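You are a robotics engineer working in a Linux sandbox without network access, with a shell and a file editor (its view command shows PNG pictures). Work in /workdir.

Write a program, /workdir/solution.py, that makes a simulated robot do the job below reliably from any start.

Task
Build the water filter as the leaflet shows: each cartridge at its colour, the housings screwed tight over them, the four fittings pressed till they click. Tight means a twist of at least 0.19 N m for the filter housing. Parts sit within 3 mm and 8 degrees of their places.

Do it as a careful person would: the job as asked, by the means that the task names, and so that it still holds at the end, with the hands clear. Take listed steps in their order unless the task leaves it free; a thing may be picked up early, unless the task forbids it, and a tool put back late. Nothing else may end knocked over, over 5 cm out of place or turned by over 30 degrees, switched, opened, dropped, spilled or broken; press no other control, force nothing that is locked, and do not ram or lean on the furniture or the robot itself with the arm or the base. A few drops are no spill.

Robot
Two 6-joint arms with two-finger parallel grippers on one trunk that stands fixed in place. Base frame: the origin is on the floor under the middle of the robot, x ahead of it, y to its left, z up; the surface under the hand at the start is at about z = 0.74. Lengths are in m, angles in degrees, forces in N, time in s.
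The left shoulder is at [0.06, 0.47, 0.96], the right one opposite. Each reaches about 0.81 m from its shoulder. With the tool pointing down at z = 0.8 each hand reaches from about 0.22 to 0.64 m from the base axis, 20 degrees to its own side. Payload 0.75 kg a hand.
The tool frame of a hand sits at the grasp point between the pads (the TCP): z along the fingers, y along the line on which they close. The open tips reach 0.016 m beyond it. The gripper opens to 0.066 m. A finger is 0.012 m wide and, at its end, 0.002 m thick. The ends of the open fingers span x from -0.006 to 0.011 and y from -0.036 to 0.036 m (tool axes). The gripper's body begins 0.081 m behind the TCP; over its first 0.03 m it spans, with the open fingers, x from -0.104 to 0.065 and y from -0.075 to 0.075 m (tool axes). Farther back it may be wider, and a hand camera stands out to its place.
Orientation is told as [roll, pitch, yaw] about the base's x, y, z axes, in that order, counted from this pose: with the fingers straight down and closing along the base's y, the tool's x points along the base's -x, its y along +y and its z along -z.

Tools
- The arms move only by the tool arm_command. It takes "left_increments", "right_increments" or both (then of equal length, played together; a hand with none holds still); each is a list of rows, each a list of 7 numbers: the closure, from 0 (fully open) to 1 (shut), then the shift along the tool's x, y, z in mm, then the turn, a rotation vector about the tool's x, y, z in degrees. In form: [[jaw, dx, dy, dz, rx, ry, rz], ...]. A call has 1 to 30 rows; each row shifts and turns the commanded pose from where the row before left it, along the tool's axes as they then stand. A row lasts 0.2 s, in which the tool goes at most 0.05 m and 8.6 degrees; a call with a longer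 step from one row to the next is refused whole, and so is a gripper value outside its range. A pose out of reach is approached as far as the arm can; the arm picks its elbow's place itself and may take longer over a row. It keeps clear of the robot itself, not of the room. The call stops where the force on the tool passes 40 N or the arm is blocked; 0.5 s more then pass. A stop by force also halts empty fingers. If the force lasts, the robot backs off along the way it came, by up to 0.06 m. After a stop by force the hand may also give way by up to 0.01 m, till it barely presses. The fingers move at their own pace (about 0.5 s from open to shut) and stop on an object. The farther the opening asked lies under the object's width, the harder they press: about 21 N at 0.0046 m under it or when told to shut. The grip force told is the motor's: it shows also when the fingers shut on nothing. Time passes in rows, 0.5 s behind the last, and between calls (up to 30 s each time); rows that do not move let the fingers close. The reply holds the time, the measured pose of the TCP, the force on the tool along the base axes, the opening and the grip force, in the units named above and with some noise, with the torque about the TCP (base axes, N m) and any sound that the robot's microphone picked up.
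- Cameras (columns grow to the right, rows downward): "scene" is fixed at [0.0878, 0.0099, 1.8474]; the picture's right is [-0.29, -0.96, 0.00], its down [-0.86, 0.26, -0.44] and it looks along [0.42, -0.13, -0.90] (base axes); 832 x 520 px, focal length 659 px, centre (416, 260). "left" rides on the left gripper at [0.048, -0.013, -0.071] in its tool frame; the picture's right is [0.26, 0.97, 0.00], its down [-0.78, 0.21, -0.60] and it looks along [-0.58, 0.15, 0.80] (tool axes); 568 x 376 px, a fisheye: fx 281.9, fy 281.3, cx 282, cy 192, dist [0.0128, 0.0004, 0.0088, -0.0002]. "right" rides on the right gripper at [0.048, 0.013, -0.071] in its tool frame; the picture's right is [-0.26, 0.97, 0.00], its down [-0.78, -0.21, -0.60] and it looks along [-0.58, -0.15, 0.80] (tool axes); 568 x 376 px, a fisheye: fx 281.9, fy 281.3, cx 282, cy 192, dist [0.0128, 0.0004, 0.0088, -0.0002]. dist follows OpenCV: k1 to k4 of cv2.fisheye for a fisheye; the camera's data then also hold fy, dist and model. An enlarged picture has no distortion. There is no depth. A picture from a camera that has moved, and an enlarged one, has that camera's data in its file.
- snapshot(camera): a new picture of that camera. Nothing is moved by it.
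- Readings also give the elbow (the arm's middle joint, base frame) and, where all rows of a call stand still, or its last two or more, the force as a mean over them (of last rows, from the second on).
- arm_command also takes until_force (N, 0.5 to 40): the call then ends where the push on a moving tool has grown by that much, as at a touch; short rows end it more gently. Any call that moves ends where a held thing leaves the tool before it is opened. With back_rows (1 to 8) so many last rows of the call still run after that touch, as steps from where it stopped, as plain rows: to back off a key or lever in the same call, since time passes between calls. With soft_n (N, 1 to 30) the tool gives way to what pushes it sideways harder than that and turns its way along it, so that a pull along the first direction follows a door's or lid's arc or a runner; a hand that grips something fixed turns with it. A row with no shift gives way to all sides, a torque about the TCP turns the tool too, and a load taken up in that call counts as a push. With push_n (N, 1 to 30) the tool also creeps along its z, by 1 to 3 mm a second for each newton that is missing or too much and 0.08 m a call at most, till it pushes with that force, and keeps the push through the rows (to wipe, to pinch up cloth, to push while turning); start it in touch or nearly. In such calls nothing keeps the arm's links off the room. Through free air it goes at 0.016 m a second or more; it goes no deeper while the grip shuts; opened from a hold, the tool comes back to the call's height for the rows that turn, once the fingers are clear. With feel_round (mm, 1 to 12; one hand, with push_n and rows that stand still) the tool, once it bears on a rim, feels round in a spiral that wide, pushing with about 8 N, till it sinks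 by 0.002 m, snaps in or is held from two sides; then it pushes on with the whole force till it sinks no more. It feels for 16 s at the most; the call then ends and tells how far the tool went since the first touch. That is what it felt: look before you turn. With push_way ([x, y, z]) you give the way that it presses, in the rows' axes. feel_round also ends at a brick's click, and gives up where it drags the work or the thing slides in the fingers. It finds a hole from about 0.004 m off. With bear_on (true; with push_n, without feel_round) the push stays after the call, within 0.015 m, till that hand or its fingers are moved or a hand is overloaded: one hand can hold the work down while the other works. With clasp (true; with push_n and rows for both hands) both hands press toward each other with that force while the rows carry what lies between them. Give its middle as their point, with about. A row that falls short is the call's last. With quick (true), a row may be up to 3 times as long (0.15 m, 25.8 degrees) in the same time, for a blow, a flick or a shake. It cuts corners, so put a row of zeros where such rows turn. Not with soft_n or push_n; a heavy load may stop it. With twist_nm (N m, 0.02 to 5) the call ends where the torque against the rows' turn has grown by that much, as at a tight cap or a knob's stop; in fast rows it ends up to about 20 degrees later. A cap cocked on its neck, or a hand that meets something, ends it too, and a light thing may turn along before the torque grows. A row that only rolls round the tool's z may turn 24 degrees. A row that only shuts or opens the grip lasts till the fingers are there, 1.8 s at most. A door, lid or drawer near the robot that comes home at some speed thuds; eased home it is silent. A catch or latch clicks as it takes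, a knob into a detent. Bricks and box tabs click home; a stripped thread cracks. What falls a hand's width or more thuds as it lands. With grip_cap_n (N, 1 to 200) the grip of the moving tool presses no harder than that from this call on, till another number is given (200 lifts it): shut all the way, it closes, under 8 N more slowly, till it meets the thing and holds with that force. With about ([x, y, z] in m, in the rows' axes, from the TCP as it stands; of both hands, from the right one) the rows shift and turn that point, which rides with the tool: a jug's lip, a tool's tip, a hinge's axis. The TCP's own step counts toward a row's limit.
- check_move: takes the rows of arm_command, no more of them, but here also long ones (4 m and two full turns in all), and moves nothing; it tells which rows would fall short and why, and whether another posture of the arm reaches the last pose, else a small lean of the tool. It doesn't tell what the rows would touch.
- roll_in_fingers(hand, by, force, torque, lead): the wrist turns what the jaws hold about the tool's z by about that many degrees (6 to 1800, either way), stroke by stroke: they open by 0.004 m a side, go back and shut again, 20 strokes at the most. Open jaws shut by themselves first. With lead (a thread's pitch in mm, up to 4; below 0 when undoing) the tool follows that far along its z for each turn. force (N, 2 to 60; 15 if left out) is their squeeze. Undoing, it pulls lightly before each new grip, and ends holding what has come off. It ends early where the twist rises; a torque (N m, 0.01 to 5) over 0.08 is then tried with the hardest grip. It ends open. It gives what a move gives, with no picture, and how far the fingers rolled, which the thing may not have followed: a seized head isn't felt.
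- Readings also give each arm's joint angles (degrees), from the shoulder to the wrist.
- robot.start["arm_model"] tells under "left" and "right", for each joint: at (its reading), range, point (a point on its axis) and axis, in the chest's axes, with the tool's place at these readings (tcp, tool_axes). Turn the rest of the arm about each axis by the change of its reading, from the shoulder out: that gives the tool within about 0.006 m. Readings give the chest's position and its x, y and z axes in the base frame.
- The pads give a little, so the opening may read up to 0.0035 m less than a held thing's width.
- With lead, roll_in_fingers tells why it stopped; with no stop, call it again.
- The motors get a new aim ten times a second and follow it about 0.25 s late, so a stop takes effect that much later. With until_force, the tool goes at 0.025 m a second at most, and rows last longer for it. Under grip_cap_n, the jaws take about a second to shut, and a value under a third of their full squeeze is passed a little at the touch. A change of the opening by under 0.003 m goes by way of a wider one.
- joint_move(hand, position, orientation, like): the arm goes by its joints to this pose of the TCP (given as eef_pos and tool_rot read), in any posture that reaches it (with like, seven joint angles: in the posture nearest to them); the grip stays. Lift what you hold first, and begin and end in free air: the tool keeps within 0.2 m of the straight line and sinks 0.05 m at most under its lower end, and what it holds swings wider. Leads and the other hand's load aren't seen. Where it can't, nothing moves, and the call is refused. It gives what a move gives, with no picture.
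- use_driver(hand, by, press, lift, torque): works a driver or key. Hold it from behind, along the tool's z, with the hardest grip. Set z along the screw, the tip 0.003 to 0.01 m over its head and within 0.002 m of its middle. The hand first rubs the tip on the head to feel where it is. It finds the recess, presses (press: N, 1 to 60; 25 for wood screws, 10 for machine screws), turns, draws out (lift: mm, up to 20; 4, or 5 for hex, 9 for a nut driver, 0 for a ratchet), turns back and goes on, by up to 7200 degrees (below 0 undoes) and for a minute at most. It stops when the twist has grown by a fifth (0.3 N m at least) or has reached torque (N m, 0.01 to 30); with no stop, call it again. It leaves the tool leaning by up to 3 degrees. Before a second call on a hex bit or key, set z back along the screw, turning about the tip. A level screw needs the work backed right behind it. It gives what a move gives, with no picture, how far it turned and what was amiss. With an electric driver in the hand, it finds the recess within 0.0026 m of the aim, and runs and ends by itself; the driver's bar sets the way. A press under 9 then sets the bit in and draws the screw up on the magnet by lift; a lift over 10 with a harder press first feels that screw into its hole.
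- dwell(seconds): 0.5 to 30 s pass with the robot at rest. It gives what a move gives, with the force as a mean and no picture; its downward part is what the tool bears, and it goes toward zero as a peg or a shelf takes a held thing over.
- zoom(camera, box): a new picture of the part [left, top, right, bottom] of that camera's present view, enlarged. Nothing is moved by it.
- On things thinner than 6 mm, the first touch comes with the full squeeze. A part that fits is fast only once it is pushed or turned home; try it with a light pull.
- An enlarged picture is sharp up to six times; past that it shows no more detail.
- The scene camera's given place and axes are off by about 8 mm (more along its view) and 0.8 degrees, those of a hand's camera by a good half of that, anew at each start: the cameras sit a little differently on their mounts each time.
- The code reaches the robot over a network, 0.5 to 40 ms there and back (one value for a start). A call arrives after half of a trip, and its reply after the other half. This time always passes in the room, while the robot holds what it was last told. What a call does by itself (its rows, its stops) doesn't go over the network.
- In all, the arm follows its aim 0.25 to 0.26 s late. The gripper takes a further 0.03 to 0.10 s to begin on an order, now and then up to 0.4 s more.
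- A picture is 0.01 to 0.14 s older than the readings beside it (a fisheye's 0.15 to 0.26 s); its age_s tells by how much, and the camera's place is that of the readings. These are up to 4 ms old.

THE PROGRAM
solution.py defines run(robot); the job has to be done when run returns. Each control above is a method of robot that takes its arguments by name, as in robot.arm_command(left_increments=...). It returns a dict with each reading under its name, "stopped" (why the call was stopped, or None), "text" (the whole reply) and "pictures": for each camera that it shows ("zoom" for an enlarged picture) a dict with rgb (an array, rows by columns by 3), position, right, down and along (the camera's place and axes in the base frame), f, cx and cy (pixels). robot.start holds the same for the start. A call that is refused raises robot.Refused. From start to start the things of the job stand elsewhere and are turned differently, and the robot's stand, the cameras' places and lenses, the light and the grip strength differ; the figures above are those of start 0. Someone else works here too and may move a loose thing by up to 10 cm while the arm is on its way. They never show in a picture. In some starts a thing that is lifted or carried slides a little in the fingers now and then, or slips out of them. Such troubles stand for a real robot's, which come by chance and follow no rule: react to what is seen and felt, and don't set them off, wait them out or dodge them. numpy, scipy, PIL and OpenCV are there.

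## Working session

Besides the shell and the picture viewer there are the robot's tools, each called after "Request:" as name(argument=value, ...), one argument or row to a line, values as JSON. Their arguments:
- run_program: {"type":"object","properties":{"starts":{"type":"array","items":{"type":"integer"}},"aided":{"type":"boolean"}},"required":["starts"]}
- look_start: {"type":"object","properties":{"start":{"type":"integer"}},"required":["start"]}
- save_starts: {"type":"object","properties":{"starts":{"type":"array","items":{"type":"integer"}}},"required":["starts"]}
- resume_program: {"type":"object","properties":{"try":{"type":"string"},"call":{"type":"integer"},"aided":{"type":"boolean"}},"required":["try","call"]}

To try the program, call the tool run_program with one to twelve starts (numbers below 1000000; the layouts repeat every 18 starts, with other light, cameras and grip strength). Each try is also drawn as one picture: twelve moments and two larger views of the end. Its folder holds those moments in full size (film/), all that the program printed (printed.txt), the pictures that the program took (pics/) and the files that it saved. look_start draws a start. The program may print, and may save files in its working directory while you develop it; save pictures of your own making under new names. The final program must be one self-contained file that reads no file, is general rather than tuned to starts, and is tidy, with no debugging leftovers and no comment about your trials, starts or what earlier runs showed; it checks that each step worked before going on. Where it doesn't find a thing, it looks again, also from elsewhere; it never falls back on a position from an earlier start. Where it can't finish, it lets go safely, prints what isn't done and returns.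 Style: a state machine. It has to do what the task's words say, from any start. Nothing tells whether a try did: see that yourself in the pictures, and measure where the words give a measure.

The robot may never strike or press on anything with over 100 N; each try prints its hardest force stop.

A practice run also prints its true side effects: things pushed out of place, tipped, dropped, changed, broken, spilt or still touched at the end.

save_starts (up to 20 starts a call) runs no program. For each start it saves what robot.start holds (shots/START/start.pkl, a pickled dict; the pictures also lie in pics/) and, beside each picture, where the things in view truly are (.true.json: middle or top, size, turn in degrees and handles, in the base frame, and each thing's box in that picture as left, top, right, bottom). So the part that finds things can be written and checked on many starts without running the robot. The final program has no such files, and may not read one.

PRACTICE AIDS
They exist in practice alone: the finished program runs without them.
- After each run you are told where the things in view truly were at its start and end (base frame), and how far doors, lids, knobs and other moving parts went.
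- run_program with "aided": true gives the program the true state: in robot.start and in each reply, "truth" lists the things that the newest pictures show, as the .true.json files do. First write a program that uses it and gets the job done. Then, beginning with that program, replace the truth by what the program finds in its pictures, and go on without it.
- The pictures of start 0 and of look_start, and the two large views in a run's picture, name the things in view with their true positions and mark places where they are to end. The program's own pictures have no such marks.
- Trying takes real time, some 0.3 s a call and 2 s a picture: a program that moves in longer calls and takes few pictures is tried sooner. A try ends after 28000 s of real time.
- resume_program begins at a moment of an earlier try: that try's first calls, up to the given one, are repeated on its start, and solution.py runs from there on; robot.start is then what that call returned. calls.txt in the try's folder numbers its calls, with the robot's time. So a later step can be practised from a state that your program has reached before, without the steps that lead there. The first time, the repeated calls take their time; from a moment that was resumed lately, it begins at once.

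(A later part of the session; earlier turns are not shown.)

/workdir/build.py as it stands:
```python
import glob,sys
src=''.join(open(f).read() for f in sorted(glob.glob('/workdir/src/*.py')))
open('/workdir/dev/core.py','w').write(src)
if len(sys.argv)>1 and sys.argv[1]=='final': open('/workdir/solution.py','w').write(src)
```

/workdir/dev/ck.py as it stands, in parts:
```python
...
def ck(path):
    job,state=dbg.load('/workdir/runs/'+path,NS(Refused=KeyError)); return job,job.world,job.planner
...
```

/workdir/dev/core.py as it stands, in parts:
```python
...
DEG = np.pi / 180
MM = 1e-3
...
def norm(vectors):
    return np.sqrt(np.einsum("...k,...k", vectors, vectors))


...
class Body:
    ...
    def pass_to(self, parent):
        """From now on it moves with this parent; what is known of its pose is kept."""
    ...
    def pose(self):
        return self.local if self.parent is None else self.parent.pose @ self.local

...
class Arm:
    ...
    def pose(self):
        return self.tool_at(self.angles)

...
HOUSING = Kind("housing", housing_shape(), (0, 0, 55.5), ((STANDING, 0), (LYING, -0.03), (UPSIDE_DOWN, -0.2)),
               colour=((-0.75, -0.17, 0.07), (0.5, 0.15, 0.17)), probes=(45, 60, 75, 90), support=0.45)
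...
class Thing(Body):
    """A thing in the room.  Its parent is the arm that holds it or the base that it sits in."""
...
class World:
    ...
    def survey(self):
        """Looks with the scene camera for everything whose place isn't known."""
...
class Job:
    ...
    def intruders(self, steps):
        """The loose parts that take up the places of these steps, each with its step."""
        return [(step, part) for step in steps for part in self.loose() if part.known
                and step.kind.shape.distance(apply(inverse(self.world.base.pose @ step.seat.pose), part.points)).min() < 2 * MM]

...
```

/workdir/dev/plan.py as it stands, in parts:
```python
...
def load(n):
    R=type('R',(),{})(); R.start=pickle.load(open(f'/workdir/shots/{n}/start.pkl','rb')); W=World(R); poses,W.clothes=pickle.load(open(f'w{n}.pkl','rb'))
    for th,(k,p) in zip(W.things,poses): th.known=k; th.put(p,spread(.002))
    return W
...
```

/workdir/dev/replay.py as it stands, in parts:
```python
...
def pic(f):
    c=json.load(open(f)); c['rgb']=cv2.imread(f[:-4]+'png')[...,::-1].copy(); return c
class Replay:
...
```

```bash
cd /workdir; cat src/j_job.py; cat dev/replay.py
```

```text
# ----------------------------------------------------------------------------- state machine

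HOME = 0.035                # so near to where they stood the board and the base are to end


@dataclass(eq=False)
class Step:
    """One thing to be done; steps of one stage may be taken in any order."""
    stage: int
    kind: Kind
    seat: Seat
    thing: Thing = None     # the part, once it sits in this place
    turned: float = 0.0     # how far a housing has been screwed on
    firm: bool = False      # whether the twist ended the last stroke
    proofs: int = 0         # fresh grips in a row that could hardly turn it
    done: bool = False

    def undo(self):
        """Its part counts as a loose one again."""
        self.thing.pass_to(None)
        self.thing, self.turned, self.firm, self.proofs, self.done = None, 0.0, False, 0, False


class Job:
    """Each state is a method that returns the next state, or None at the end."""

    PATIENCE = 14           # setbacks and legs that one step may take

    def __init__(self, robot):
        self.world = World(robot)
        self.planner = Planner(self.world)
        self.mover = Mover(self.world, self.planner)
        self.skills = Skills(self.world, self.planner)
        self.steps = [Step(0, kind, seat) for kind, seat in CARTRIDGE_SEATS.items()]
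        self.steps += [Step(1, HOUSING, seat) for seat in HOUSING_SEATS]
        self.steps += [Step(2 + number, kind, seat) for number, (kind, seat) in enumerate(FITTING_SEATS.items())]
        self.step = self.leg = self.slide = self.stroke = None
        self.efforts, self.inspections, self.ready = 0, 0, False
        self.put_aside, self.slid, self.searched, self.hidden = [], [], [], []
        self.homes = {}         # where the board and the base stood at first

    def run(self, state):
        while state is not None:
            try:
                state = state()
            except (Setback, self.world.robot.Refused) as trouble:
                print(f"Setback: {trouble}.")
                self.efforts += 1
                state = self.choose if self.efforts < self.PATIENCE + 6 else self.report

    def holding(self):
        return self.leg is not None and self.leg.arm.held is not None

    def loose(self, kind=None):
        return [part for part in self.world.parts if part.parent is None and kind in (None, part.kind)]

    def missing(self):
        """The loose parts to look for; one that a search has failed to find can wait till its turn."""
        kinds = [step.kind for step in self.due()] if self.ready else []
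        return [part for part in self.loose() if not part.known and (part.kind in kinds or part not in self.hidden)]

    def seat_of(self, part):
        return next(step.seat for step in self.steps if step.kind is part.kind)

    def strayed(self):
        return any(gap_between(home, thing.pose)[0] > HOME for thing, home in self.homes.items())

    def due(self):
        """The steps that may be taken now; of the housings, the farthest comes first."""
        left = [step for step in self.steps if not step.done]
        due = [step for step in left if step.thing is not None] or [step for step in left if step.stage == left[0].stage]
        if due and due[0].kind is HOUSING:
            places = [apply(self.world.base.pose, step.seat.pose[:3, 3]) for step in due]
            return [due[np.argmax([norm(place - self.skills.nearest_arm(place).shoulder) for place in places])]]
        return due

    # -- finding things

    def look_round(self):
        """Clears the view and finds everything whose place isn't known."""
        world = self.world
        for arm in world.arms:
            self.skills.park(arm)
        world.survey()
        if not (world.base.known and world.board.known):
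            raise Setback("the base or its board is not to be seen")
        return self.search if self.missing() and not self.holding() else self.choose

    def search(self):
        """Looks with the hand cameras, in one more place, for parts that the scene camera doesn't show."""
        world, missing = self.world, self.missing()
        spots = [apply(world.board.pose, (x, y, 0)) for x in (-0.38, -0.19, 0, 0.19, 0.38) for y in (-0.14, 0.02, 0.18)]
        left = [number for number in range(len(spots)) if number not in self.searched]
        if not missing:
            self.searched = []
            return self.plan
        if not left:
            self.searched, self.hidden = [], missing
            self.efforts += 3
            raise Setback(f"the {missing[0].kind.name} is not to be found")
        self.searched.append(min(left, key=lambda number: norm(spots[number] - missing[0].middle)))
        spot = spots[self.searched[-1]]
        arm = self.skills.aim_camera(spot, 0.24)
        if arm is not None:
            view = arm.look(cube(spot, 0.15))
            for part in missing:
                world.find(view, part, spot)
        return self.search

    # -- deciding

    def choose(self):
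        """Checks that things still are where they were."""
        world = self.world
        if self.holding():
            self.skills.check_hold(self.leg)
            self.leg.failures += 1
            if self.leg.failures > 2 or self.efforts >= self.PATIENCE:
                return self.set_down
            return self.put if world.base.known else self.look_round
        if self.efforts >= self.PATIENCE or (world.base.known and not self.due()):
            return self.inspect
        if world.base.known:
            world.refresh()
        if world.base.known and self.efforts:
            self.check_seated()
        return self.plan if world.base.known and world.board.known and not self.missing() else self.look_round

    def plan(self):
        """Plans the next leg of the job."""
        due = self.due()
        if not due:
            return self.choose
        if not self.ready:
            return self.make_room
        if due[0].thing is not None:
            self.step = due[0]
            return self.screw
        choices = [(step, part) for step in due for part in self.loose(step.kind) if part.known]
        for step, part in self.intruders(due)[:1]:
            if part.kind is not step.kind:
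                if self.aside(part, [], np.zeros(3)):
                    return self.pick
                raise Setback(f"the {part.kind.name} is in the way")
            choices = [(step, part)]
        legs = [(leg, step) for step, part in choices for leg in [self.best_leg(part, step.seat)] if leg is not None]
        if legs:
            self.leg, self.step = min(legs, key=lambda entry: entry[0].cost)
            return self.pick
        step, part = choices[self.efforts % len(choices)]
        if self.efforts % 2 and self.neighbour_aside(part, part.middle, apply(self.world.base.pose, step.seat.pose[:3, 3])):
            return self.pick
        self.ready = self.efforts != 4
        self.skills.study(part)
        raise Setback(f"no way to take the {part.kind.name}")

    def intruders(self, steps):
        """The loose parts that take up the places of these steps, each with its step."""
        return [(step, part) for step in steps for part in self.loose() if part.known
                and step.kind.shape.distance(apply(inverse(self.world.base.pose @ step.seat.pose), part.points)).min() < 2 * MM]

    def best_leg(self, part, seat):
        """A cartridge that lies may be stood up on either end."""
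        leg = self.planner.next_leg(part, seat)
        if part.kind in CARTRIDGE_SEATS and part.pose[2, 2] < 0.7:
            flip = frame(UPSIDE_DOWN, 2 * part.pivot)
            part.local = part.local @ flip
            other = self.planner.next_leg(part, seat)
            if other is not None and (leg is None or other.cost < leg.cost):
                return other
            part.local = part.local @ flip
        return leg

    def aside(self, part, keep_out, move):
        """Plans to put a part out of the way, three times at the most; returns whether there is such a leg."""
        if self.put_aside.count(part) > 2:
            return False
        self.put_aside.append(part)
        self.leg = self.planner.leg_aside(part, self.seat_of(part), keep_out, move)
        if self.leg is None and self.put_aside.count(part) == 1:
            self.skills.study(part)
            return self.aside(part, keep_out, move)
        return self.leg is not None

    def neighbour_aside(self, spared, *places):
        """Plans to take the nearest other loose part away from these places."""
        keep_out = [Shape().lathe([(0, 100), (200, 100)], np.append(place[:2], TABLE) / MM) for place in places]
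        near = [(part.distance(np.array(places)).min(), part) for part in self.loose() if part.known and part is not spared]
        return any(self.aside(part, keep_out, np.zeros(3)) for gap, part in sorted(near, key=lambda entry: entry[0]) if gap < 0.11)

    def make_room(self):
        """Before the work: the base within easy reach, and the small parts clear of it."""
        world = self.world
        self.skills.call(self.skills.nearest_arm(world.base.middle))
        self.homes = self.homes or {thing: thing.pose for thing in (world.board, world.base)}
        fixed = [part for part in world.parts if self.put_aside.count(part) > 2]
        self.slide = self.mover.nearer(fixed) if self.slid.count(world.board) < 2 and self.efforts < 10 else None
        if self.slide is None and world.base not in self.slid and self.efforts < 12:
            self.slide = self.mover.handier(inverse(self.homes[world.board]) @ self.homes[world.base], fixed)
        if self.slide and self.slide.blockers:
            return self.pick if self.aside(self.slide.blockers[0], self.mover.spaces(self.slide), self.slide.move) else self.make_room
        if self.slide:
            return self.move_work
        for part in self.loose() if self.efforts < 10 else []:
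            if part.known and part.kind in FITTING_SEATS and self.planner.is_crowded(part, np.zeros(3)) and self.aside(part, [], np.zeros(3)):
                return self.pick
        self.ready, self.efforts = True, 5 * any(step.done for step in self.steps)
        return self.choose

    # -- acting

    def move_work(self):
        self.skills.slide(self.slide)
        self.slid.append(self.slide.thing)
        return self.look_round

    def pick(self):
        self.skills.pick(self.leg)
        return self.put

    def put(self):
        self.leg.arm.clicked = False
        self.skills.put(self.leg)
        return self.seat if self.leg.stop.support is self.world.base else self.release

    def set_down(self):
        """Puts down a part that can't go where it was meant to."""
        leg = self.leg
        stop = self.planner.other_stop(leg, self.seat_of(leg.thing), leg.failures < 6)
        if stop is not None and leg.failures < 12:
            leg.stop = stop
            self.skills.put(leg)
        return self.release

    def release(self):
        """Leaves a part at a stop on its way."""
        leg = self.leg
        self.efforts += 1
        self.skills.leave(leg)
        leg.thing.pass_to(None)
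        leg.thing.loosen(spread(1 * MM, tilt=3 * DEG))
        self.skills.see_loose(leg.arm, leg.thing)
        return self.choose

    def seat(self):
        """Leaves a part on the base, a fitting pressed home, and checks how it sits."""
        leg, step, part = self.leg, self.step, self.leg.thing
        if step.kind in FITTING_SEATS:
            self.skills.press(leg)
        self.skills.leave(leg)
        step.thing = part
        try:
            seen = self.skills.see_seated(leg.arm, part)
        except Setback:
            seen = None
        if not self.sits_well(step, seen) or (step.kind in FITTING_SEATS and not leg.arm.clicked):
            step.undo()
            raise Setback(f"the {part.kind.name} does not sit in its place")
        part.put(step.seat.pose, spread(0.5 * MM, tilt=0.5 * DEG), self.world.base)
        if step.kind is not HOUSING:
            step.done, self.efforts = True, 0
        return self.choose

    @staticmethod
    def sits_well(step, seen):
        miss = inverse(step.seat.pose) @ step.thing.local
        offset = np.abs(apply(miss, step.thing.pivot) - step.thing.pivot)
        turned = not step.kind.round and abs(heading(miss[:3, 0])) > 5.5 * DEG
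        near = offset.max() < (10 if step.kind is HOUSING else 6.5) * MM
        return seen is not False and near and miss[2, 2] > np.cos(8 * DEG) and not turned

    def check_seated(self):
        """Checks that the fittings and the bare cartridges still sit in their places; one that doesn't is done again."""
        world, skills = self.world, self.skills
        covered = [step.seat.place for step in self.steps if step.kind is HOUSING and step.thing is not None]
        steps = [step for step in self.steps if step.done and step.seat.place not in covered]
        view = world.close_up(np.vstack([world.base.points] + [step.thing.points for step in steps])) if steps else None
        for step in steps:
            if world.is_there(view, step.thing) is False:
                arm = skills.aim_camera(step.thing.middle, 0.13 + step.thing.radius)
                if arm is not None and not self.sits_well(step, skills.see_seated(arm, step.thing)):
                    step.undo()
                    raise Setback(f"the {step.kind.name} has left its place")

    def screw(self):
        """Brings a hand to a housing that stands on its thread."""
        place = self.step.seat.place
        inside = [step.thing for step in self.steps if step.seat.place == place]
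        self.stroke = self.planner.best_stroke(self.world.base.pose, place, self.planner.obstacles(*inside))
        if self.stroke is None or self.stroke.first - self.stroke.last < 60 * DEG:
            if self.neighbour_aside(None, self.step.thing.middle):
                return self.pick
        if self.stroke is None:
            raise Setback("no room to turn the housing")
        self.skills.span(self.stroke)
        return self.turn

    def turn(self):
        """One stroke.  The housing is tight once fresh grips can hardly turn it, or turn the base along."""
        step, base = self.step, self.world.base
        if not self.skills.clasp(self.stroke):
            if not step.turned:
                step.undo()
            raise Setback("the fingers missed the housing")
        before, leaning = base.pose, self.stroke.lean > 0
        angle, step.firm = self.skills.turn(self.stroke, None if step.firm else LOOSE_THREAD - step.turned)
        along = max(heading((inverse(base.pose) @ before)[:3, 0]), 0)
        step.turned += max(angle - along, 5 * DEG)
        dragged = along > 3.5 * DEG and step.turned > WHOLE_THREAD
        step.proofs = step.proofs + 1 if dragged or (step.firm and angle < 22 * DEG) else 0
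        step.firm = step.firm or dragged
        tight = step.proofs > leaning + leaning * (step.turned < WHOLE_THREAD) + 3 * (step.turned < LOOSE_THREAD)
        if not tight and step.turned < 2 * LOOSE_THREAD:
            return self.turn
        self.skills.let_go(self.stroke.arm, OPEN)
        if not tight:
            step.undo()
            self.efforts += 3
            raise Setback("a housing does not get tight")
        step.thing.local = raised(step.seat.pose, -5.8 * MM)
        step.done, self.efforts = True, 0
        return self.choose

    # -- ending

    def inspect(self):
        """A last look at the work, with the hands out of the way."""
        world = self.world
        for arm in world.arms:
            self.skills.park(arm)
        if not self.due() and self.inspections < 2:
            self.inspections += 1
            self.skills.find_again(world.close_up(np.vstack([step.thing.points for step in self.steps])), world.base)
            self.check_seated()
        return self.tidy

    def tidy(self):
        """Slides the board back to where it stood, and takes the hands away."""
        world = self.world
        for arm in world.arms:
            self.skills.park(arm)
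        if not self.homes or not world.base.known:
            return self.report
        if not world.board.known or not world.track(world.close_up(world.board.points), world.board, NUDGED):
            world.find(world.overview(), world.board)
        move = (self.homes[world.board] - world.board.pose)[:3, 3] * (1, 1, 0)
        needed = world.board.known and self.strayed() and norm(move) > 0.012 and len(self.slid) < 6
        self.slide = self.mover.shift_board(move, world.parts) if needed else None
        if self.slide is None:
            return self.report
        self.skills.slide(self.slide)
        self.slid.append(world.board)
        return self.tidy

    def report(self):
        if self.holding():
            self.skills.let_go(self.leg.arm, self.leg.width)
        left = [step.kind.name for step in self.steps if not step.done]
        if any(gap_between(home, thing.pose)[0] > 0.045 for thing, home in self.homes.items()):
            left.append("putting the board and the base back")
        print(f"Not done: {', '.join(left)}." if left else "The filter is built.")


def run(robot):
    job = Job(robot)
    job.run(job.look_round)
"""Replays the first survey of a run from its recorded scene pictures."""
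from shapefit import *
import pickle,time,sys,json,glob
np.set_printoptions(precision=2,suppress=True,linewidth=200)
def pic(f):
    c=json.load(open(f)); c['rgb']=cv2.imread(f[:-4]+'png')[...,::-1].copy(); return c
class Replay:
    def __init__(s,run):
        d=f'/workdir/runs/{run}/pics/'; s.N=int(run.split('start')[1]); s.start=pickle.load(open(f'/workdir/shots/{s.N%18}/start.pkl','rb')); s.n=0
        s.L=s.start['pictures']['scene']=pic(d+'000_scene.json'); Z=[]
        for f in sorted(glob.glob(d+'*_zoom.json'),key=lambda f:int(f.split('/')[-1].split('_')[0])):
            if json.load(open(f))['position']!=s.L['position']: break
            Z.append(pic(f))
        s.M=dict(Z[0],rgb=np.vstack([np.hstack([Z[0]['rgb'],Z[1]['rgb']]),np.hstack([Z[2]['rgb'],Z[3]['rgb']])])); s.Z=sorted(Z[4:],key=lambda z:z['f'])
        for h,sg in (('left',1),('right',-1)):
            s.start[h+'_eef_pos']=[.06+.28*np.cos(70*DEG),sg*(.47+.28*np.sin(70*DEG)),1.06]; s.start[h+'_tool_rot']=[0,0,sg*70]
    def zoom(s,camera,box):
        s.n+=1; L=s.L; k=832/(box[2]-box[0]); c=dict(L,f=L['f']*k,cx=(L['cx']-box[0])*k,cy=(L['cy']-box[1])*k); out=None
        for src in [s.M]+(s.Z if k>2.1 else []):
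            r=c['f']/src['f']; A=np.array([[r,0,c['cx']-r*src['cx']+(r-1)/2],[0,r,c['cy']-r*src['cy']+(r-1)/2]])
            im=cv2.warpAffine(src['rgb'],A,(832,520),flags=cv2.INTER_CUBIC,borderMode=cv2.BORDER_REPLICATE); m=cv2.warpAffine(np.ones((src['rgb'].shape[:2]),np.uint8),A,(832,520),flags=cv2.INTER_NEAREST)>0
            if out is None: out=im
            else: out[m]=im[m]
        c['rgb']=out; return {'pictures':{'zoom':c}}
def truth(n):
    t=json.load(open(f'/workdir/shots/{n%18}/pics/000_scene.true.json')); return t if isinstance(t,list) else t['things']
def fix_of(W,T):
    tb=[t for t in T if t['name']=='filter base'][0]; return frame(rot_z(tb['yaw']*DEG),[*tb['centre'][:2],.7824])@inverse(W.base.pose)
if __name__=='__main__':
    from fake import check
    for run in sys.argv[1:]:
        R=Replay(run); W=World(R); t=time.time(); W.survey(); T=truth(R.N)
        print(run,f'{time.time()-t:.0f}s z{R.n}',check(W,T) if any(t['name']=='filter base' for t in T) else [t.kind.name for t in W.things if not t.known],flush=True)
        if os.environ.get('SAVE'): pickle.dump(([(th.known,th.pose) for th in W.things],W.clothes),open(f'/workdir/dev/w{R.N%18}.pkl','wb'))
```

```bash
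cd /workdir; cat src/i_skills.py
```

```text
# ------------------------------------------------------------------------------------ skills

NUDGED = [spread(0.5 * MM, 0.1 * MM, 0.05 * DEG, 0.2 * DEG), spread(7 * MM, 1 * MM, 0.3 * DEG, 3 * DEG),
          spread(15 * MM, 2 * MM, 1 * DEG, 8 * DEG)]
SLID = [np.diag([*np.array(slip) * MM, *np.array(swing) * DEG])          # in the fingers, about the pinch
        for slip, swing in (((0.8, 0.4, 0.8), (1, 2, 1)), ((5, 1, 5), (6, 10, 6)), ((7, 1, 7), (10, 35, 10)))]
LOOSE_THREAD = 930 * DEG        # so far a housing turns freely
WHOLE_THREAD = 1060 * DEG       # and about here it meets its seal
TIGHT, JAMMED = 0.37, 0.62      # N m, as read with the wrist's own friction


class Setback(Exception):
    """Something did not work out; the job looks again and goes on from what it sees."""


def cube(centre, half):
    return centre + np.vstack([np.eye(3), -np.eye(3)]) * half


class Skills:
    """What the arms can do."""

    def __init__(self, world, planner):
        self.world, self.planner = world, planner

    # -- getting about

    def go(self, arm, posture):
        """Takes the arm to a posture through free air."""
        if not arm.aim_known:
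            arm.reset_aim()
        path = self.planner.route(arm, posture)
        if path is None:
            raise Setback("no free way for the arm")
        if not arm.follow(path, rest=1):
            raise Setback("the arm was stopped on its way")
        if np.abs(arm.angles - posture).max() > 8 * DEG:
            arm.command([], rest=5)
            if np.abs(arm.angles - posture).max() > 8 * DEG:
                arm.aim, arm.aim_known = arm.readings, False
                raise Setback("the arm did not arrive")

    def park(self, arm):
        """Takes the arm to its side, out of the scene camera's view."""
        posture = np.array([72 if arm.side == "left" else -72, -18, 102, 0, 96, 0]) * DEG
        if np.abs(arm.angles - posture).max() > 0.2:
            self.go(arm, posture)
            arm.aim_known = False

    def nearest_arm(self, point):
        return min(self.world.arms, key=lambda arm: norm(point - arm.shoulder))

    def call(self, arm):
        """Makes room for this arm; the first time, it learns where its fingers and camera truly are."""
        world = self.world
        for other in world.arms:
            if other is not arm:
                self.park(other)
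        if arm.calibrated:
            return
        earlier = []
        for _ in range(3):
            posture = self.planner.viewpoint(arm, world.base.middle, 0.22, earlier)
            if posture is None:
                break
            earlier.append(posture)
            self.go(arm, posture)
            self.see_fingers(arm)
            view = arm.look(world.base.points)
            self.find_again(view, world.base, 3)
            world.take_white(view)
        arm.calibrated = True

    # -- looking

    def see_fingers(self, arm):
        view = arm.look(apply(arm.pose, [(0, 0.05, -0.02), (0, -0.05, -0.02), (0, 0, 0.03)]))
        self.world.track(view, self.world.fingers[arm], [spread(0)], Fitter(view, [(finger_edges(arm.gap), np.eye(4))], np.zeros(3)), 3)

    def find_again(self, view, thing, effort=1):
        """Measures the base or the board; returns whether enough of it is in view."""
        seen = self.world.track(view, thing, NUDGED, effort=effort)
        if seen is False:
            thing.known = False
            raise Setback(f"the {thing.kind.name} is not where it was")
        return seen

    def aim_camera(self, point, distance):
        """Brings the nearer hand camera to bear on a point; returns its arm, or None."""
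        arm = self.nearest_arm(point)
        self.call(arm)
        posture = self.planner.viewpoint(arm, point, distance, [arm.angles])
        if posture is not None:
            self.go(arm, posture)
            return arm
        return None

    def see_loose(self, arm, thing):
        world = self.world
        view = arm.look(cube(thing.middle, thing.radius + 0.02))
        doubts = [world.rest_doubt(thing, thing.pose, across, across / thing.radius) for across in (0.7 * MM, 6 * MM)]
        if world.track(view, thing, [0.4 * doubts[0], doubts[1]]) is False:
            thing.known = False
            world.mirages.append((thing.kind, thing.middle))
            raise Setback(f"the {thing.kind.name} is not where it was")

    def study(self, thing):
        """Takes a closer look at a loose part, from a new side."""
        arm = self.aim_camera(thing.middle, 0.13 + thing.radius)
        if arm is not None:
            self.see_loose(arm, thing)

    def check_hold(self, leg):
        arm, thing = leg.arm, leg.thing
        if arm.gap < 4 * MM:
            arm.held, thing.known = None, False
            thing.pass_to(None)
            raise Setback(f"the {thing.kind.name} slipped out of the fingers")

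    def see_held(self, leg, view):
        self.check_hold(leg)
        thing = leg.thing
        to_middle = twist_map(PINCH, apply(thing.local, thing.pivot), np.eye(3))
        return self.world.track(view, thing, [to_middle @ doubt for doubt in SLID])

    def see_stop(self, leg):
        """Measures what is held against what it is to go on or in."""
        arm, stop = leg.arm, leg.stop
        view = arm.look(np.vstack([leg.thing.points, cube(stop.pose[:3, 3], 0.06 if stop.support else 0.0)]))
        if stop.support is not None and not self.find_again(view, stop.support):
            self.find_again(arm.look(stop.support.points), stop.support)
        self.see_held(leg, view)

    def see_seated(self, arm, thing):
        view = arm.look(np.vstack([thing.points, cube(thing.pose[:3, 3], 0.06)]))
        self.find_again(view, self.world.base)
        return self.world.track(view, thing, (spread(1 * MM, tilt=2 * DEG), spread(5 * MM, tilt=8 * DEG)))

    # -- picking

    def take_hold(self, arm, tool, width, name):
        """Comes down to the tool pose and shuts the fingers on something of this width."""
        arm.settle(raised(tool, 0.018), 3 * MM, PINCH, 1)
        arm.line(tool, 0.006)
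        if apply(arm.pose, PINCH)[2] < apply(tool, PINCH)[2] + 4.5 * MM:
            arm.settle(tool, 1.5 * MM, PINCH, 2)
        if norm(apply(arm.pose, PINCH) - apply(tool, PINCH)) < 6 * MM:
            arm.grip(0)
            if abs(arm.gap + 1.5 * MM - width) < 4.5 * MM:
                return
        self.planner.barred.append((arm, tool))
        self.let_go(arm, width)
        raise Setback(f"the fingers missed the {name}")

    def let_go(self, arm, width):
        arm.grip(opening_for(width))
        arm.held = None
        arm.line(raised(arm.pose, HOVER), 0.012, rest=1)

    def pick(self, leg):
        arm, thing, planner = leg.arm, leg.thing, self.planner
        self.call(arm)
        arm.jaw = 1 - opening_for(leg.width) / OPEN
        height = HOVER if np.isfinite(planner.strain(arm, (thing.pose @ leg.grasp)[None], (HOVER,))) else 0.025
        self.go(arm, arm.solve(raised(thing.pose @ leg.grasp, height)))
        for above in (height, 0.018):
            if above < height:
                arm.settle(raised(thing.pose @ leg.grasp, height), 5 * MM, PINCH, 1)
                arm.line(raised(thing.pose @ leg.grasp, above), 0.012, rest=1)
            self.see_loose(arm, thing)
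            tool = thing.pose @ leg.grasp
            if planner.tool_costs(arm, raised(tool, GRAZE + 1 * MM)[None], leg.width, planner.obstacles(thing), 0.02, True)[0] == np.inf:
                raise Setback(f"the {thing.kind.name} needs another grasp")
        leg.origin = Stop(None, thing.pose, 0.0)
        self.take_hold(arm, tool, leg.width, thing.kind.name)
        arm.held = thing
        thing.pass_to(arm)
        self.centre_in_hand(leg)
        arm.line(raised(arm.pose, height), 0.012, rest=1)
        if not self.see_held(leg, arm.look(thing.points)):
            planner.barred.append((arm, tool))

    @staticmethod
    def centre_in_hand(leg):
        """Shutting the fingers has pushed the part into line with them."""
        thing, planned = leg.thing, inverse(leg.grasp)
        change = twist_between(thing.local, planned, PINCH) * (0, 1, 0, 0.7, 0, 0.7)
        thing.local = moved(thing.local, change, PINCH)
        thing.loosen(np.diag([0.7 * MM, 0.7 * MM, 0.7 * MM, 3 * DEG, 2.5 * DEG, 3 * DEG]))

    # -- putting

    def bring(self, leg):
        """Brings the held part over its stop and lines it up there."""
        arm, thing = leg.arm, leg.thing
        for height in (0.022, 0.022, 0.005) if leg.stop.depth else (0.022,):
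            stop = self.planner.fit_stop(leg, [leg.stop])
            if stop is None:
                leg.failures += 2
                raise Setback(f"the {thing.kind.name} can't be put there as it is held")
            leg.stop = stop
            tool = raised(stop.pose, stop.depth + height) @ inverse(thing.local)
            distance, angle = gap_between(arm.pose, tool)
            if distance > 0.035 or angle > 12 * DEG:
                self.go(arm, arm.solve(tool))
            elif distance > 3 * MM or angle > 1.5 * DEG:
                arm.line(tool, 0.006, rest=1)
            else:
                continue
            self.see_stop(leg)

    @staticmethod
    def height_over(leg):
        thing, stop = leg.thing, leg.stop
        return (inverse(stop.pose) @ thing.pose)[2, 3] if stop.support else thing.middle[2] - apply(stop.pose, thing.pivot)[2]

    def ease_in(self, leg):
        """Pushes lightly, giving way to the sides; returns whether the part sinks."""
        before = self.height_over(leg)
        for force in (5, 9):
            if force == 5 or self.height_over(leg) > min(before, leg.stop.depth) - 2.5 * MM:
                leg.arm.push(-UP * force, leg.thing.pose[:3, 3], rows=2)
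        return self.height_over(leg) < before - 1.8 * MM

    def lower(self, leg, aside):
        """Lowers the part onto or into its stop; returns how far above its place it stays."""
        arm, thing, stop = leg.arm, leg.thing, leg.stop
        rest = stop.pose @ inverse(thing.local)
        arm.settle(shift(aside + UP * self.height_over(leg)) @ rest, (0.7 if stop.depth else 4) * MM, thing.local[:3, 3], 2)
        stages = [(stop.depth - 0.005, 0.003), (stop.depth - 0.011, 0.003), (0.008, 0.01), (-0.004, 0.004)]
        lag = (9 if thing.kind is HOUSING else 3) * MM      # so far the hand may trail with nothing in its way
        for height, step in stages if stop.depth else [(-0.003, 0.005)]:
            if self.height_over(leg) > height + 1.5 * MM:
                arm.line(shift(aside + UP * height) @ rest, step, free=False)
                if stop.depth and self.height_over(leg) > max(height + lag, 5 * MM):
                    if not self.ease_in(leg):
                        break
                    aside = (thing.pose - stop.pose)[:3, 3] * (1, 1, 0)
                    aside = unit(aside) * min(norm(aside), 4.5 * MM)
        return self.height_over(leg)

    @staticmethod
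    def likeliest(leg, contacts):
        """How far aside to aim, given the joint readings at which the part has met the rim of its place.

        A camera judges distance least well; the height of the contacts tells how it has erred.
        """
        arm, thing, stop = leg.arm, leg.thing, leg.stop
        if not contacts:
            return np.zeros(3)
        feet = np.array([(arm.tool_at(readings + arm.errors[:6]) @ thing.local - stop.pose)[:3, 3] for readings in contacts])
        capture = (1.5 if thing.kind in FITTING_SEATS else 3.5) * MM
        draws = np.random.default_rng(0).standard_normal((1200, 4))
        errors = 0.9 * capture * draws[:, :3] + 2.3 * MM * draws[:, 3:] * unit((thing.pose - arm.camera.pose)[:3, 3])
        odds = np.exp(-0.5 * ((np.clip(np.median(feet[:, 2]) - stop.depth, -0.003, 0.003) - errors[:, 2]) / (1.5 * MM)) ** 2)
        odds *= np.prod(1 - 0.85 * np.exp(-(norm((errors[:, None] - feet)[..., :2]) / capture) ** 4), 1)
        return errors[np.argmax(np.exp(-(norm((errors[:, None] - errors)[..., :2]) / capture) ** 2) @ odds)] * (1, 1, 0)

    def put(self, leg):
        """Sets the held part in its stop, trying round it if need be, and keeps hold of it."""
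        arm, thing, contacts = leg.arm, leg.thing, []
        for attempt in range(16):
            if attempt % 4 == 0:
                self.bring(leg)
            height = self.lower(leg, self.likeliest(leg, contacts))
            self.check_hold(leg)
            if height < 6 * MM or (not leg.stop.depth and (height < 10 * MM or leg.failures > 4)):
                return
            if not leg.stop.depth:
                self.planner.uneven.append(thing.middle)
                arm.line(raised(arm.pose, 0.022), 0.006, rest=1)
                leg.failures += 2
                raise Setback(f"the place for the {thing.kind.name} is not free")
            contacts.append(arm.readings)
            arm.line(raised(arm.pose, max(leg.stop.depth - height, 0) + 0.006), 0.006, rest=1)
            if attempt % 2 == 0:
                self.see_stop(leg)
        leg.failures += 1
        raise Setback(f"the {thing.kind.name} does not go in")

    @staticmethod
    def press(leg):
        """Presses straight down till it clicks."""
        for force in (6, 11, 17, 24, 32):
            if not leg.arm.clicked:
                leg.arm.push(-UP * force, leg.thing.pose[:3, 3])

    def leave(self, leg):
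        """Eases off, lets go of the part and draws back."""
        arm, thing, base = leg.arm, leg.thing, self.world.base
        arm.push(-UP * 1.5, thing.pose[:3, 3] if leg.stop.depth else thing.middle, rows=2)
        thing.pass_to(base if leg.stop.support is base else None)
        self.let_go(arm, leg.width)

    # -- screwing

    def screw_tool(self, stroke, azimuth):
        return self.world.base.pose @ self.planner.screw_grasp(stroke.place, stroke.lean, azimuth)

    def see_boss(self, stroke):
        base = self.world.base
        self.find_again(stroke.arm.look(cube(apply(base.pose, np.array([*stroke.place, 0]) * MM), 0.11)), base)

    def span(self, stroke):
        """Brings the open fingers round the top of a housing."""
        arm = stroke.arm
        self.call(arm)
        arm.jaw = 0.0
        self.go(arm, arm.solve(raised(self.screw_tool(stroke, stroke.at), 0.035)))
        self.see_boss(stroke)
        arm.settle(raised(self.screw_tool(stroke, stroke.at), 0.035), 3 * MM, PINCH, 1)
        arm.line(self.screw_tool(stroke, stroke.at), 0.009)

    def swing(self, stroke, azimuth, **options):
        """Turns the hand about the housing's axis to this azimuth."""
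        arm = stroke.arm
        azimuths = np.linspace(stroke.at, azimuth, int(abs(azimuth - stroke.at) / (7 * DEG)) + 2)
        postures = np.array([arm.solve(self.screw_tool(stroke, each)) for each in azimuths])
        if stroke.lean:
            arrived = arm.follow(postures[1:], careful=True, **options)
        else:
            arrived = arm.roll(stroke.at - azimuth, **options)
        stroke.at = azimuth if arrived else azimuths[norm(postures - arm.angles).argmin()]
        return arrived

    def clasp(self, stroke):
        """Shuts the fingers where a stroke can begin; returns whether they have the housing."""
        arm = stroke.arm
        if not arm.aim_known:
            arm.reset_aim()
        if stroke.at - stroke.last < 15 * DEG:
            self.swing(stroke, stroke.first, rest=1)
            self.see_boss(stroke)
        arm.settle(self.screw_tool(stroke, stroke.at), 2 * MM, PINCH, 2)
        arm.grip(0)
        if abs(arm.gap - 53 * MM) > 4 * MM:
            self.let_go(arm, OPEN)
            return False
        return True

    def turn(self, stroke, loose):
        """One stroke, brisk for this angle and then by feel.  Returns the angle and whether the twist ended it.

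        A leaning hand feels less well, and looks now and then whether the base turns along.
        """
        arm, begin, torque, firm = stroke.arm, stroke.at, 0.0, False
        end = max(stroke.last, begin - max(loose or 0, 0) - (10 if loose is None else 65) * DEG) if stroke.lean else stroke.last
        if not stroke.lean:
            arm.push(-UP * 3, arm.pose[:3, 3], rows=1)
        while stroke.at > end + 0.1 * DEG and not firm:
            brisk = (loose or 0) - (begin - stroke.at)
            if brisk > 20 * DEG:
                arrived = self.swing(stroke, max(end, stroke.at - brisk), twist_nm=0.7 if stroke.lean else 0.4)
            else:
                gently = torque > 0.16 or (loose is None and stroke.at == begin)
                arrived = self.swing(stroke, max(end, stroke.at - (5 if gently else 13) * DEG))
            torque = arm.twist / np.cos(stroke.lean)
            firm = not arrived or torque > (JAMMED if brisk > 20 * DEG and stroke.lean else TIGHT)
        arm.grip(OPEN)
        if firm or end > stroke.last:
            self.see_boss(stroke)
        return begin - stroke.at, firm and (torque > TIGHT or brisk > 20 * DEG)

    # -- sliding

    def see_hold(self, thing, hold):
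        self.find_again(hold.arm.look(cube(apply(thing.pose @ hold.grasp, PINCH), 0.08)), thing)

    def slide(self, slide):
        """Takes hold of the board or the base, and slides it."""
        thing, holding = slide.thing, []
        riders = self.world.riders()[1:] if thing.kind is BOARD else []
        arms = [hold.arm for hold in slide.holds]
        for arm in arms[::-1]:
            if len(arms) == 1 or not arm.calibrated:
                self.call(arm)
        try:
            for hold in slide.holds:
                hold.arm.jaw = 1 - opening_for(hold.width) / OPEN
                self.go(hold.arm, hold.arm.solve(raised(thing.pose @ hold.grasp, HOVER)))
                self.see_hold(thing, hold)
                hold.arm.settle(raised(thing.pose @ hold.grasp, HOVER), 5 * MM, PINCH, 1)
                self.take_hold(hold.arm, thing.pose @ hold.grasp, hold.width, thing.kind.name)
                holding.append(hold)
            goals = {arm: slide.motion @ arm.pose for arm in arms}
            count = int(gap_between(arms[0].pose, goals[arms[0]])[0] / 0.005) + 1
            drive({arm: arm.aims(arm.straight(goal, count), True) for arm, goal in goals.items()}, rest=2)
            short = np.mean([apply(goal, PINCH) - apply(arm.pose, PINCH) for arm, goal in goals.items()], 0) * (1, 1, 0)
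        finally:
            for hold in holding:
                hold.arm.push(UP * 0.1, apply(hold.arm.pose, PINCH), rows=1)
            for hold in holding:
                self.let_go(hold.arm, hold.width)
        for rider in riders:
            rider.pass_to(thing)
        thing.local = shift(-short) @ slide.motion @ thing.local
        thing.loosen(spread(2 * MM, 0.2 * MM, 0.1 * DEG, (0.5 if riders else 3) * DEG))
        try:
            for hold in slide.holds:
                self.see_hold(thing, hold)
        finally:
            for rider in riders:
                rider.pass_to(None)
```

```bash
cd /workdir; python3 build.py; cd dev; (timeout 560 python3 replay.py 024_start72 024_start73 024_start74 024_start75 > /tmp/r1.txt 2>&1 &) ; timeout 560 python3 replay.py 024_start76 024_start78 024_start81 024_start83 > /tmp/r2.txt 2>&1; sleep 10; cat /tmp/r1.txt /tmp/r2.txt | cut -c1-600
```

```text
024_start72 33s z18 ['inlet elbow e5 tilt 75/90']
024_start73 31s z18 []
024_start74 36s z20 []
024_start75 34s z17 []
024_start76 29s z17 ['housing e11 tilt 1/0']
024_start78 36s z18 []
024_start81 34s z19 ['spout e14 tilt 113/96']
024_start83 35s z20 []
```

```bash
cd /workdir; cat dev/dbg.py; cat dev/ck.py; cat dev/show.sh
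```

```text
"""dev hooks: logging, overlays, checkpoints. Nothing here goes into the final file."""
import sys,core,pickle,time,os,traceback,builtins
from core import *
import shapefit
np.set_printoptions(precision=1,suppress=True,linewidth=220)
S=dict(n=0,calls=0,job=None,t=0,f=None,last=None,verbose=False)
def log(*a,show=False):
    if S['f'] is None: S['f']=open('log.txt','a')
    print(f"[{S['calls']} t{S['t']:.0f}]",*a,file=S['f'],flush=True)
    if show or S['verbose']: builtins.print(f"[{S['calls']}]",*a)
core.print=lambda *a: log(*a,show=not str(a[0]).startswith('Setback'))
class Rob:
    def __init__(s,r): s._r=r; s.start=r.start; s.Refused=r.Refused
    def __getattr__(s,k):
        f=getattr(s._r,k)
        def g(**kw):
            r=f(**kw); S['calls']+=1; S['t']=r.get('time_s') or S['t']
            if r.get('truth'): S['truth']=r['truth']; pickle.dump((S['calls'],r['truth']),open('truth.pkl','ab'))
            h=[l[:170] for l in r['text'].split('\n') if not l.startswith(('time_s','left_','right_','chest','stops so','stopped')) and 'joints allow' not in l] if k not in('zoom','snapshot') else []
            if h or r.get('stopped'): log('  !!',*h,(r.get('stopped') or '')[:110])
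            return r
        return g
def wrap_(cls,name,before=None,after=None):
    f=getattr(cls,name)
    def g(self,*a,**k):
        if before: before(self,*a,**k)
        r=f(self,*a,**k)
        if after: after(r,self,*a,**k)
        return r
    g.__name__=name; setattr(cls,name,g)
def keep(r,self,*a,**k): S['last']=(self,r)
wrap_(Fitter,'refine',after=keep)
def m0(self,view,thing,*a,**k): S['last']=None; S['p0']=inverse(view.camera.pose)@thing.pose; S['c0']=view.camera.pose
def m1(r,self,view,thing,*a,**k):
    if S['last'] is None: log('    see',thing.kind.name,r); return
    F,m=S['last']; tw=twist_between(S['c0']@S['p0'],m.pose,apply(m.pose,thing.pivot)); S['n']+=1
    log(f"    see#{S['n']}",thing.kind.name,bool(r),f'sup {m.support:.2f} n {m.count} st {m.strain:.1f}',tw[:3]/MM,tw[3:]/DEG)
    if view.camera is not self.camera or not r:
        try: cv2.imwrite(f"v{S['n']:03d}.jpg",shapefit.draw(F,m.pose,crop=False,size=568)[...,::-1],[1,80])
        except Exception as e: log('draw',e)
wrap_(World,'match',m0,m1)
def tr0(s,view,thing,*a,**k): S['n0']=S['n']; S['q0']=thing.pose
def tr1(r,s,view,thing,*a,**k):
    if r is None: log('    see',thing.kind.name,'None')
    elif S['n']-S['n0']>1 and r: log('    took',thing.kind.name,twist_between(S['q0'],thing.pose,thing.middle)/(MM,MM,MM,DEG,DEG,DEG))
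wrap_(World,'track',tr0,tr1)
def line1(r,self,goal,*a,**k):
    t=twist_between(goal,self.pose,goal[:3,3]); log('   line z',round(goal[2,3],4),'err',t[:3]/MM,t[3:]/DEG,'F',self.reply[self.side+'_contact_force'])
wrap_(Arm,'line',after=line1)
def cmd1(r,s,aims,rest=0,**k):
    pickle.dump((S['calls'],s.side,s.aim,s.readings,S.get('prev'),rest,s.aim_known,s.reply[s.side+'_contact_force'],s.reply[s.side+'_wrist_torque'],s.held is not None,sys._getframe(2).f_code.co_name),open('cmd.pkl','ab'))
wrap_(Arm,'command',lambda s,*a,**k:S.update(prev=(s.aim,s.readings)),cmd1)
def go1(r,self,arm,q):
    goal=arm.tool_at(q); t=twist_between(goal,arm.pose,goal[:3,3]); log('   go',arm.side,(q/DEG).round().astype(int),'err',t[:3]/MM,t[3:]/DEG)
wrap_(Skills,'go',after=go1)
wrap_(Arm,'grip',after=lambda r,s,o,**k: log('   grip',round(o,4),'gap',s.gap,s.reply[s.side+'_finger_force'],'F',s.reply[s.side+'_contact_force']))
def push1(r,s,force,*a,**k):
    th=s.held; log('   push',force,'F',s.reply[s.side+'_contact_force'],'' if th is None else (inverse(S['job'].world.base.pose)@th.pose)[:3,3]/MM)
wrap_(Arm,'push',after=push1)
wrap_(Skills,'lower',after=lambda r,s,leg,aside: log('  lower',leg.thing.kind.name,'->',round(r/MM,1),'aside',aside[:2]/MM,'off',(leg.thing.pose-leg.stop.pose)[:3,3]/MM,'sight',unit((leg.thing.pose-leg.arm.camera.pose)[:3,3])))
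wrap_(Skills,'ease_in',before=lambda s,leg: S.update(h=s.height_over(leg)),after=lambda r,s,leg: log('   ease',r,round(S['h']/MM,1),round(s.height_over(leg)/MM,1)))
def seated(r,s,arm,th): log('  seated',th.kind.name,r,th.local[:3,3]/MM,'tilt %.1f yaw %.1f'%(np.degrees(np.arccos(min(th.local[2,2],1))),heading(th.local[:3,0])/DEG))
wrap_(Skills,'see_seated',after=seated)
wrap_(World,'is_there',after=lambda r,s,v,th: r is False and log('    not there',th.kind.name,round(S['last'][1].support,2),S['last'][1].count))
wrap_(Skills,'span',before=lambda s,r: log('  stroke',r.arm.side,round(r.lean/DEG),round((r.first-r.last)/DEG)))
wrap_(Skills,'swing',after=lambda r,s,st,az,**k: log('   swing at %.0f twist %.2f'%(st.at/DEG,st.arm.twist/np.cos(st.lean)),'F',st.arm.force,'err',(apply(st.arm.pose,PINCH)-apply(s.screw_tool(st,st.at),PINCH))/MM))
wrap_(Skills,'turn',after=lambda r,s,st,*a: log('  turn %.0f+%.0f'%(S['job'].step.turned/DEG,r[0]/DEG),r[1],'yaw %.1f'%(heading(s.world.base.pose[:,0])/DEG)))
def drv(aims,*a,f=core.drive,**k):
    r=f(aims,*a,**k)
    if len(aims)>1: log('   both',r,*[(s.pose[:3,3]/MM,s.force,s.gap) for s in aims])
    return r
core.drive=drv
def sld(r): return r and (r.thing.kind.name,round(float(r.move[0]),3),round(heading(r.motion[:,0])/DEG),[p.kind.name for p in r.blockers],round(float(r.cost),1))
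wrap_(Mover,'most_useful',after=lambda r,s,*a: log('  useful',round(s.hardship(np.eye(4)),1),sld(r),r and round(s.hardship(r.motion),1)))
def places(r,w): log('  survey',*[f"{t.kind.name.split()[-1][:3]}{'' if t.known else '?'}({t.middle[0]*1e3:.0f},{t.middle[1]*1e3:.0f},{t.middle[2]*1e3:.0f};{np.degrees(np.arccos(np.clip(t.pose[2,2],-1,1))):.0f})" for t in w.things],'yaw %.0f'%(heading(w.base.pose[:,0])/DEG))
wrap_(World,'survey',after=places)
def desc(leg):
    a=leg.thing.pose@leg.grasp; T=leg.stop.pose@leg.grasp; s=leg.stop.support
    return f"{leg.thing.kind.name} {leg.arm.side} w{leg.width/MM:.0f} {np.degrees(np.arccos(-a[2,2])):.0f}>{np.degrees(np.arccos(-T[2,2])):.0f} {'table' if s is None else s.kind.name} c{leg.cost:.1f}"
def save(job,state):
    W=job.world; rb=W.robot; W.robot=None; P=job.planner.grasps; job.planner.grasps=None
    for a in W.arms: a.robot=None
    class Pk(pickle.Pickler):
        def persistent_id(s,o):
            if isinstance(o,Kind): return ('k',o.name)
            if isinstance(o,np.ndarray) and o.ndim==3 and o.dtype==np.uint8: return ('z',o.shape)
    Pk(open(f"ck{S['calls']}.pkl",'wb')).dump((job,state,S['n']))
    W.robot=rb; job.planner.grasps=P
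    for a in W.arms: a.robot=rb
def load(path,robot):
    kinds={k.name:k for k in vars(core).values() if isinstance(k,Kind)}
    class U(pickle.Unpickler):
        def persistent_load(s,p): return kinds[p[1]] if p[0]=='k' else np.zeros(p[1],np.uint8)
    job,state,S['n']=U(open(path,'rb')).load(); W=job.world; W.robot=robot; job.planner.grasps={k:Grasps(k) for k in GRIPS}
    for a in W.arms: a.robot=robot
    for t in W.things: t.shape=t.kind.shape
    S['calls']=int(path.split('ck')[-1][:-4]); return job,state
class Halt(BaseException): pass
def hook_states(until):
    for name in [n for n,f in vars(Job).items() if callable(f) and n in STATES]:
        def b(self,name=name):
            if until and not S.get('free') and until(self,name): raise Halt
            log(name.upper(),desc(self.leg) if name=='pick' else sld(self.slide) if name=='move_work' else ''); save(self,name)
        wrap_(Job,name,b)
STATES='look_round choose pick put screw tidy inspect move_work search set_down seat release'.split()
def main(robot,ck=None,until=None,verbose=False,then=None):
    S['verbose']=verbose; R=Rob(robot); t=time.time(); c=time.process_time(); hook_states(until)
    try:
        if ck: job,state=load(ck,R); S['job']=job; job.run(getattr(job,state))
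        else: job=S['job']=Job(R); job.run(job.look_round)
    except Halt:
        S['free']=True
        try:
            if then: S['job'].run(getattr(S['job'],then))
        except Exception: log(traceback.format_exc()[-700:],show=True)
    except Exception: log(traceback.format_exc()[-700:],show=True)
    log(f"END t{S['t']:.0f} real {time.time()-t:.0f} cpu {time.process_time()-c:.0f}",''.join('x' if s.done else '.' for s in S['job'].steps),'setbacks',open('log.txt').read().count('Setback:'),show=True)
import dbg,sys
from core import *
from types import SimpleNamespace as NS
np.set_printoptions(precision=3,suppress=True,linewidth=200)
def ck(path):
    job,state=dbg.load('/workdir/runs/'+path,NS(Refused=KeyError)); return job,job.world,job.planner
def why(W,P,th,top=5):
    G=P.grasps[th.kind]; print(th.kind.name,th.middle,'z',th.pose[:3,2])
    for arm in W.arms:
        w=G.way_in(th.pose[2,:3]); tools=th.pose@G.poses; reach=w&np.isfinite(P.strain(arm,tools,(0,.025))); res=[]
        for j in np.nonzero(reach)[0]:
            c,r,room=gripper_balls(opening_for(G.widths[j])); pts=place_points(tools[j:j+1],c)
            g=[(P.clearance(pts,r+room,[])[0],'table')]+[(P.clearance(pts,r+room,[(t.shape,t.pose)])[0],t.kind.name) for t in W.known(th)]+[(P.clearance(pts,r+room,[(W.clothes,np.eye(4))])[0],'cloth'),(P.clearance(pts,r+room,[(TRUNK,np.eye(4))])[0],'trunk')]
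            m=min(g,key=lambda e:e[0]); res.append((float(round(m[0]/MM,1)),m[1],round(G.widths[j]/MM),round(np.degrees(np.arccos(-tools[j,2,2])))))
        print('  ',arm.side,'dist %.3f'%norm((th.middle-arm.shoulder)[:2]),'reach',reach.sum(),sorted(res)[::-1][:top])
# usage: show.sh RUN START [from call] [to call] [pattern]
awk -v a=${3:-0} -v b=${4:-99999} '{n=substr($1,2)+0; if(n>=a&&n<=b)print}' /workdir/runs/$1_start$2/log.txt | grep -E "${5:-PICK|Setback|MOVE_|TIDY|INSPECT|SET_DOWN|SEARCH|seated|stroke|END|heard: (pop|thud|crack)|Traceback}" | sed 's/  */ /g' | cut -c1-${W:-130}
```

```bash
cd /workdir/runs; for d in 023_start*; do echo -n "$d: "; grep -E "LOOK_ROUND|seated" $d/log.txt | awk '{printf "%s%s ", substr($1,2), ($3=="LOOK_ROUND"?"L":"s")}'; echo; done; ls 023_start50/pics | sed -n '1,8p'
```

```text
023_start46: 0L 58s 81s 106s 134s 239s 322s 403s 429s 494s 547s 
023_start47: 0L 56s 95s 140s 163s 241s 337s 412s 437s 497s 602s 
023_start48: 0L 58s 92s 116s 145s 242s 324s 431s 457s 525s 593s 
023_start50: 0L 83L 115s 138s 155L 184L 223L 257s 290s 316s 431s 524L 558s 633s 655s 722s 742L 823s 
023_start51: 0L 55s 78s 100s 124s 251s 337L 368s 485s 512s 573s 619L 621L 691s 716s 
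023_start52: 0L 57s 82s 107s 130s 208s 282s 365s 390s 469s 519s 
023_start56: 0L 39L 143L 177s 200s 224s 253s 364s 438s 516s 539s 609s 673s 
023_start57: 0L 139L 158L 190s 210s 250s 260L 300s 432s 576s 660s 684s 733s 786s 
023_start59: 0L 71s 98s 144s 167s 287s 384s 497s 541s 625s 796s 
023_start60: 0L 103L 123L 159s 184s 213s 243s 376s 494s 580s 610s 637s 704s 
023_start63: 0L 68L 97L 118L 149s 172s 199s 229s 345s 429s 510s 533s 601s 698s 
023_start71: 0L 55s 93s 142s 170s 312s 457s 557s 580s 645s 725s 
000_left.json
000_left.png
000_right.json
000_right.png
000_scene.json
000_scene.png
007_zoom.json
007_zoom.png
```

```bash
cd /workdir/dev; cat > t38.py <<'E'
from ck import *
import builtins,glob,json,time
from replay import Replay,pic
def later(run,call):
    R=Replay.__new__(Replay); d=f'/workdir/runs/{run}/pics/'; R.L=pic(d+'000_scene.json'); R.n=0; Z=[]
    for f in sorted(glob.glob(d+'*_zoom.json'),key=lambda f:int(f.split('/')[-1].split('_')[0])):
        if int(f.split('/')[-1].split('_')[0])<=call: continue
        if json.load(open(f))['position']!=R.L['position']: break
        Z.append(pic(f))
    R.M=dict(Z[0],rgb=np.vstack([np.hstack([Z[0]['rgb'],Z[1]['rgb']]),np.hstack([Z[2]['rgb'],Z[3]['rgb']])])); R.Z=sorted(Z[4:],key=lambda z:z['f']); return R
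for a in sys.argv[1:]:
    run,call=a.split(':'); job,W,P=ck(f'{run}/ck{call}.pkl'); W.robot=later(run,int(call)); W.lens=W.robot.L
    for arm in W.arms: arm.readings=np.array([72 if arm.side == "left" else -72, -18, 102, 0, 96, 0]) * DEG
    H=[p for p in W.parts if p.kind is HOUSING]; was=[(p.middle,p.parent is W.base,p.known) for p in H]
    for p in H: p.pass_to(None); p.known=False
    extra=Thing(W.belief,HOUSING); W.parts.append(extra); W.things.append(extra)
    t=time.time(); W.survey()
    builtins.print(a,''.join('x' if s.done else '.' for s in job.steps),'%.0fs'%(time.time()-t))
    for p in H+[extra]:
        builtins.print('   ',p.known,p.middle,p.pose[2,2].round(2),[(round(norm(m-p.middle)/MM),s,k) for m,s,k in was],'intr',[(s.kind.name) for s,q in job.intruders([s for s in job.steps if s.kind is HOUSING]) if q is p])
E
(python3 t38.py 023_start50:223 023_start57:260 023_start51:337 > /tmp/r1.txt 2>&1 &); python3 t38.py 023_start50:524 023_start50:742 023_start51:621 > /tmp/r2.txt 2>&1; sleep 8; cat /tmp/r1.txt /tmp/r2.txt | cut -c1-200
```

```text
Traceback (most recent call last):
  File "/workdir/dev/t38.py", line 12, in <module>
    run,call=a.split(':'); job,W,P=ck(f'{run}/ck{call}.pkl'); W.robot=later(run,int(call)); W.lens=W.robot.L
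                                                                      ~~~~~^^^^^^^^^^^^^^^
  File "/workdir/dev/t38.py", line 10, in later
    R.M=dict(Z[0],rgb=np.vstack([np.hstack([Z[0]['rgb'],Z[1]['rgb']]),np.hstack([Z[2]['rgb'],Z[3]['rgb']])])); R.Z=sorted(Z[4:],key=lambda z:z['f']); return R
             ~^^^
IndexError: list index out of range
Traceback (most recent call last):
  File "/workdir/dev/t38.py", line 12, in <module>
    run,call=a.split(':'); job,W,P=ck(f'{run}/ck{call}.pkl'); W.robot=later(run,int(call)); W.lens=W.robot.L
                                                                      ~~~~~^^^^^^^^^^^^^^^
  File "/workdir/dev/t38.py", line 10, in later
    R.M=dict(Z[0],rgb=np.vstack([np.hstack([Z[0]['rgb'],Z[1]['rgb']]),np.hstack([Z[2]['rgb'],Z[3]['rgb']])])); R.Z=sorted(Z[4:],key=lambda z:z['f']); return R
             ~^^^
IndexError: list index out of range
```

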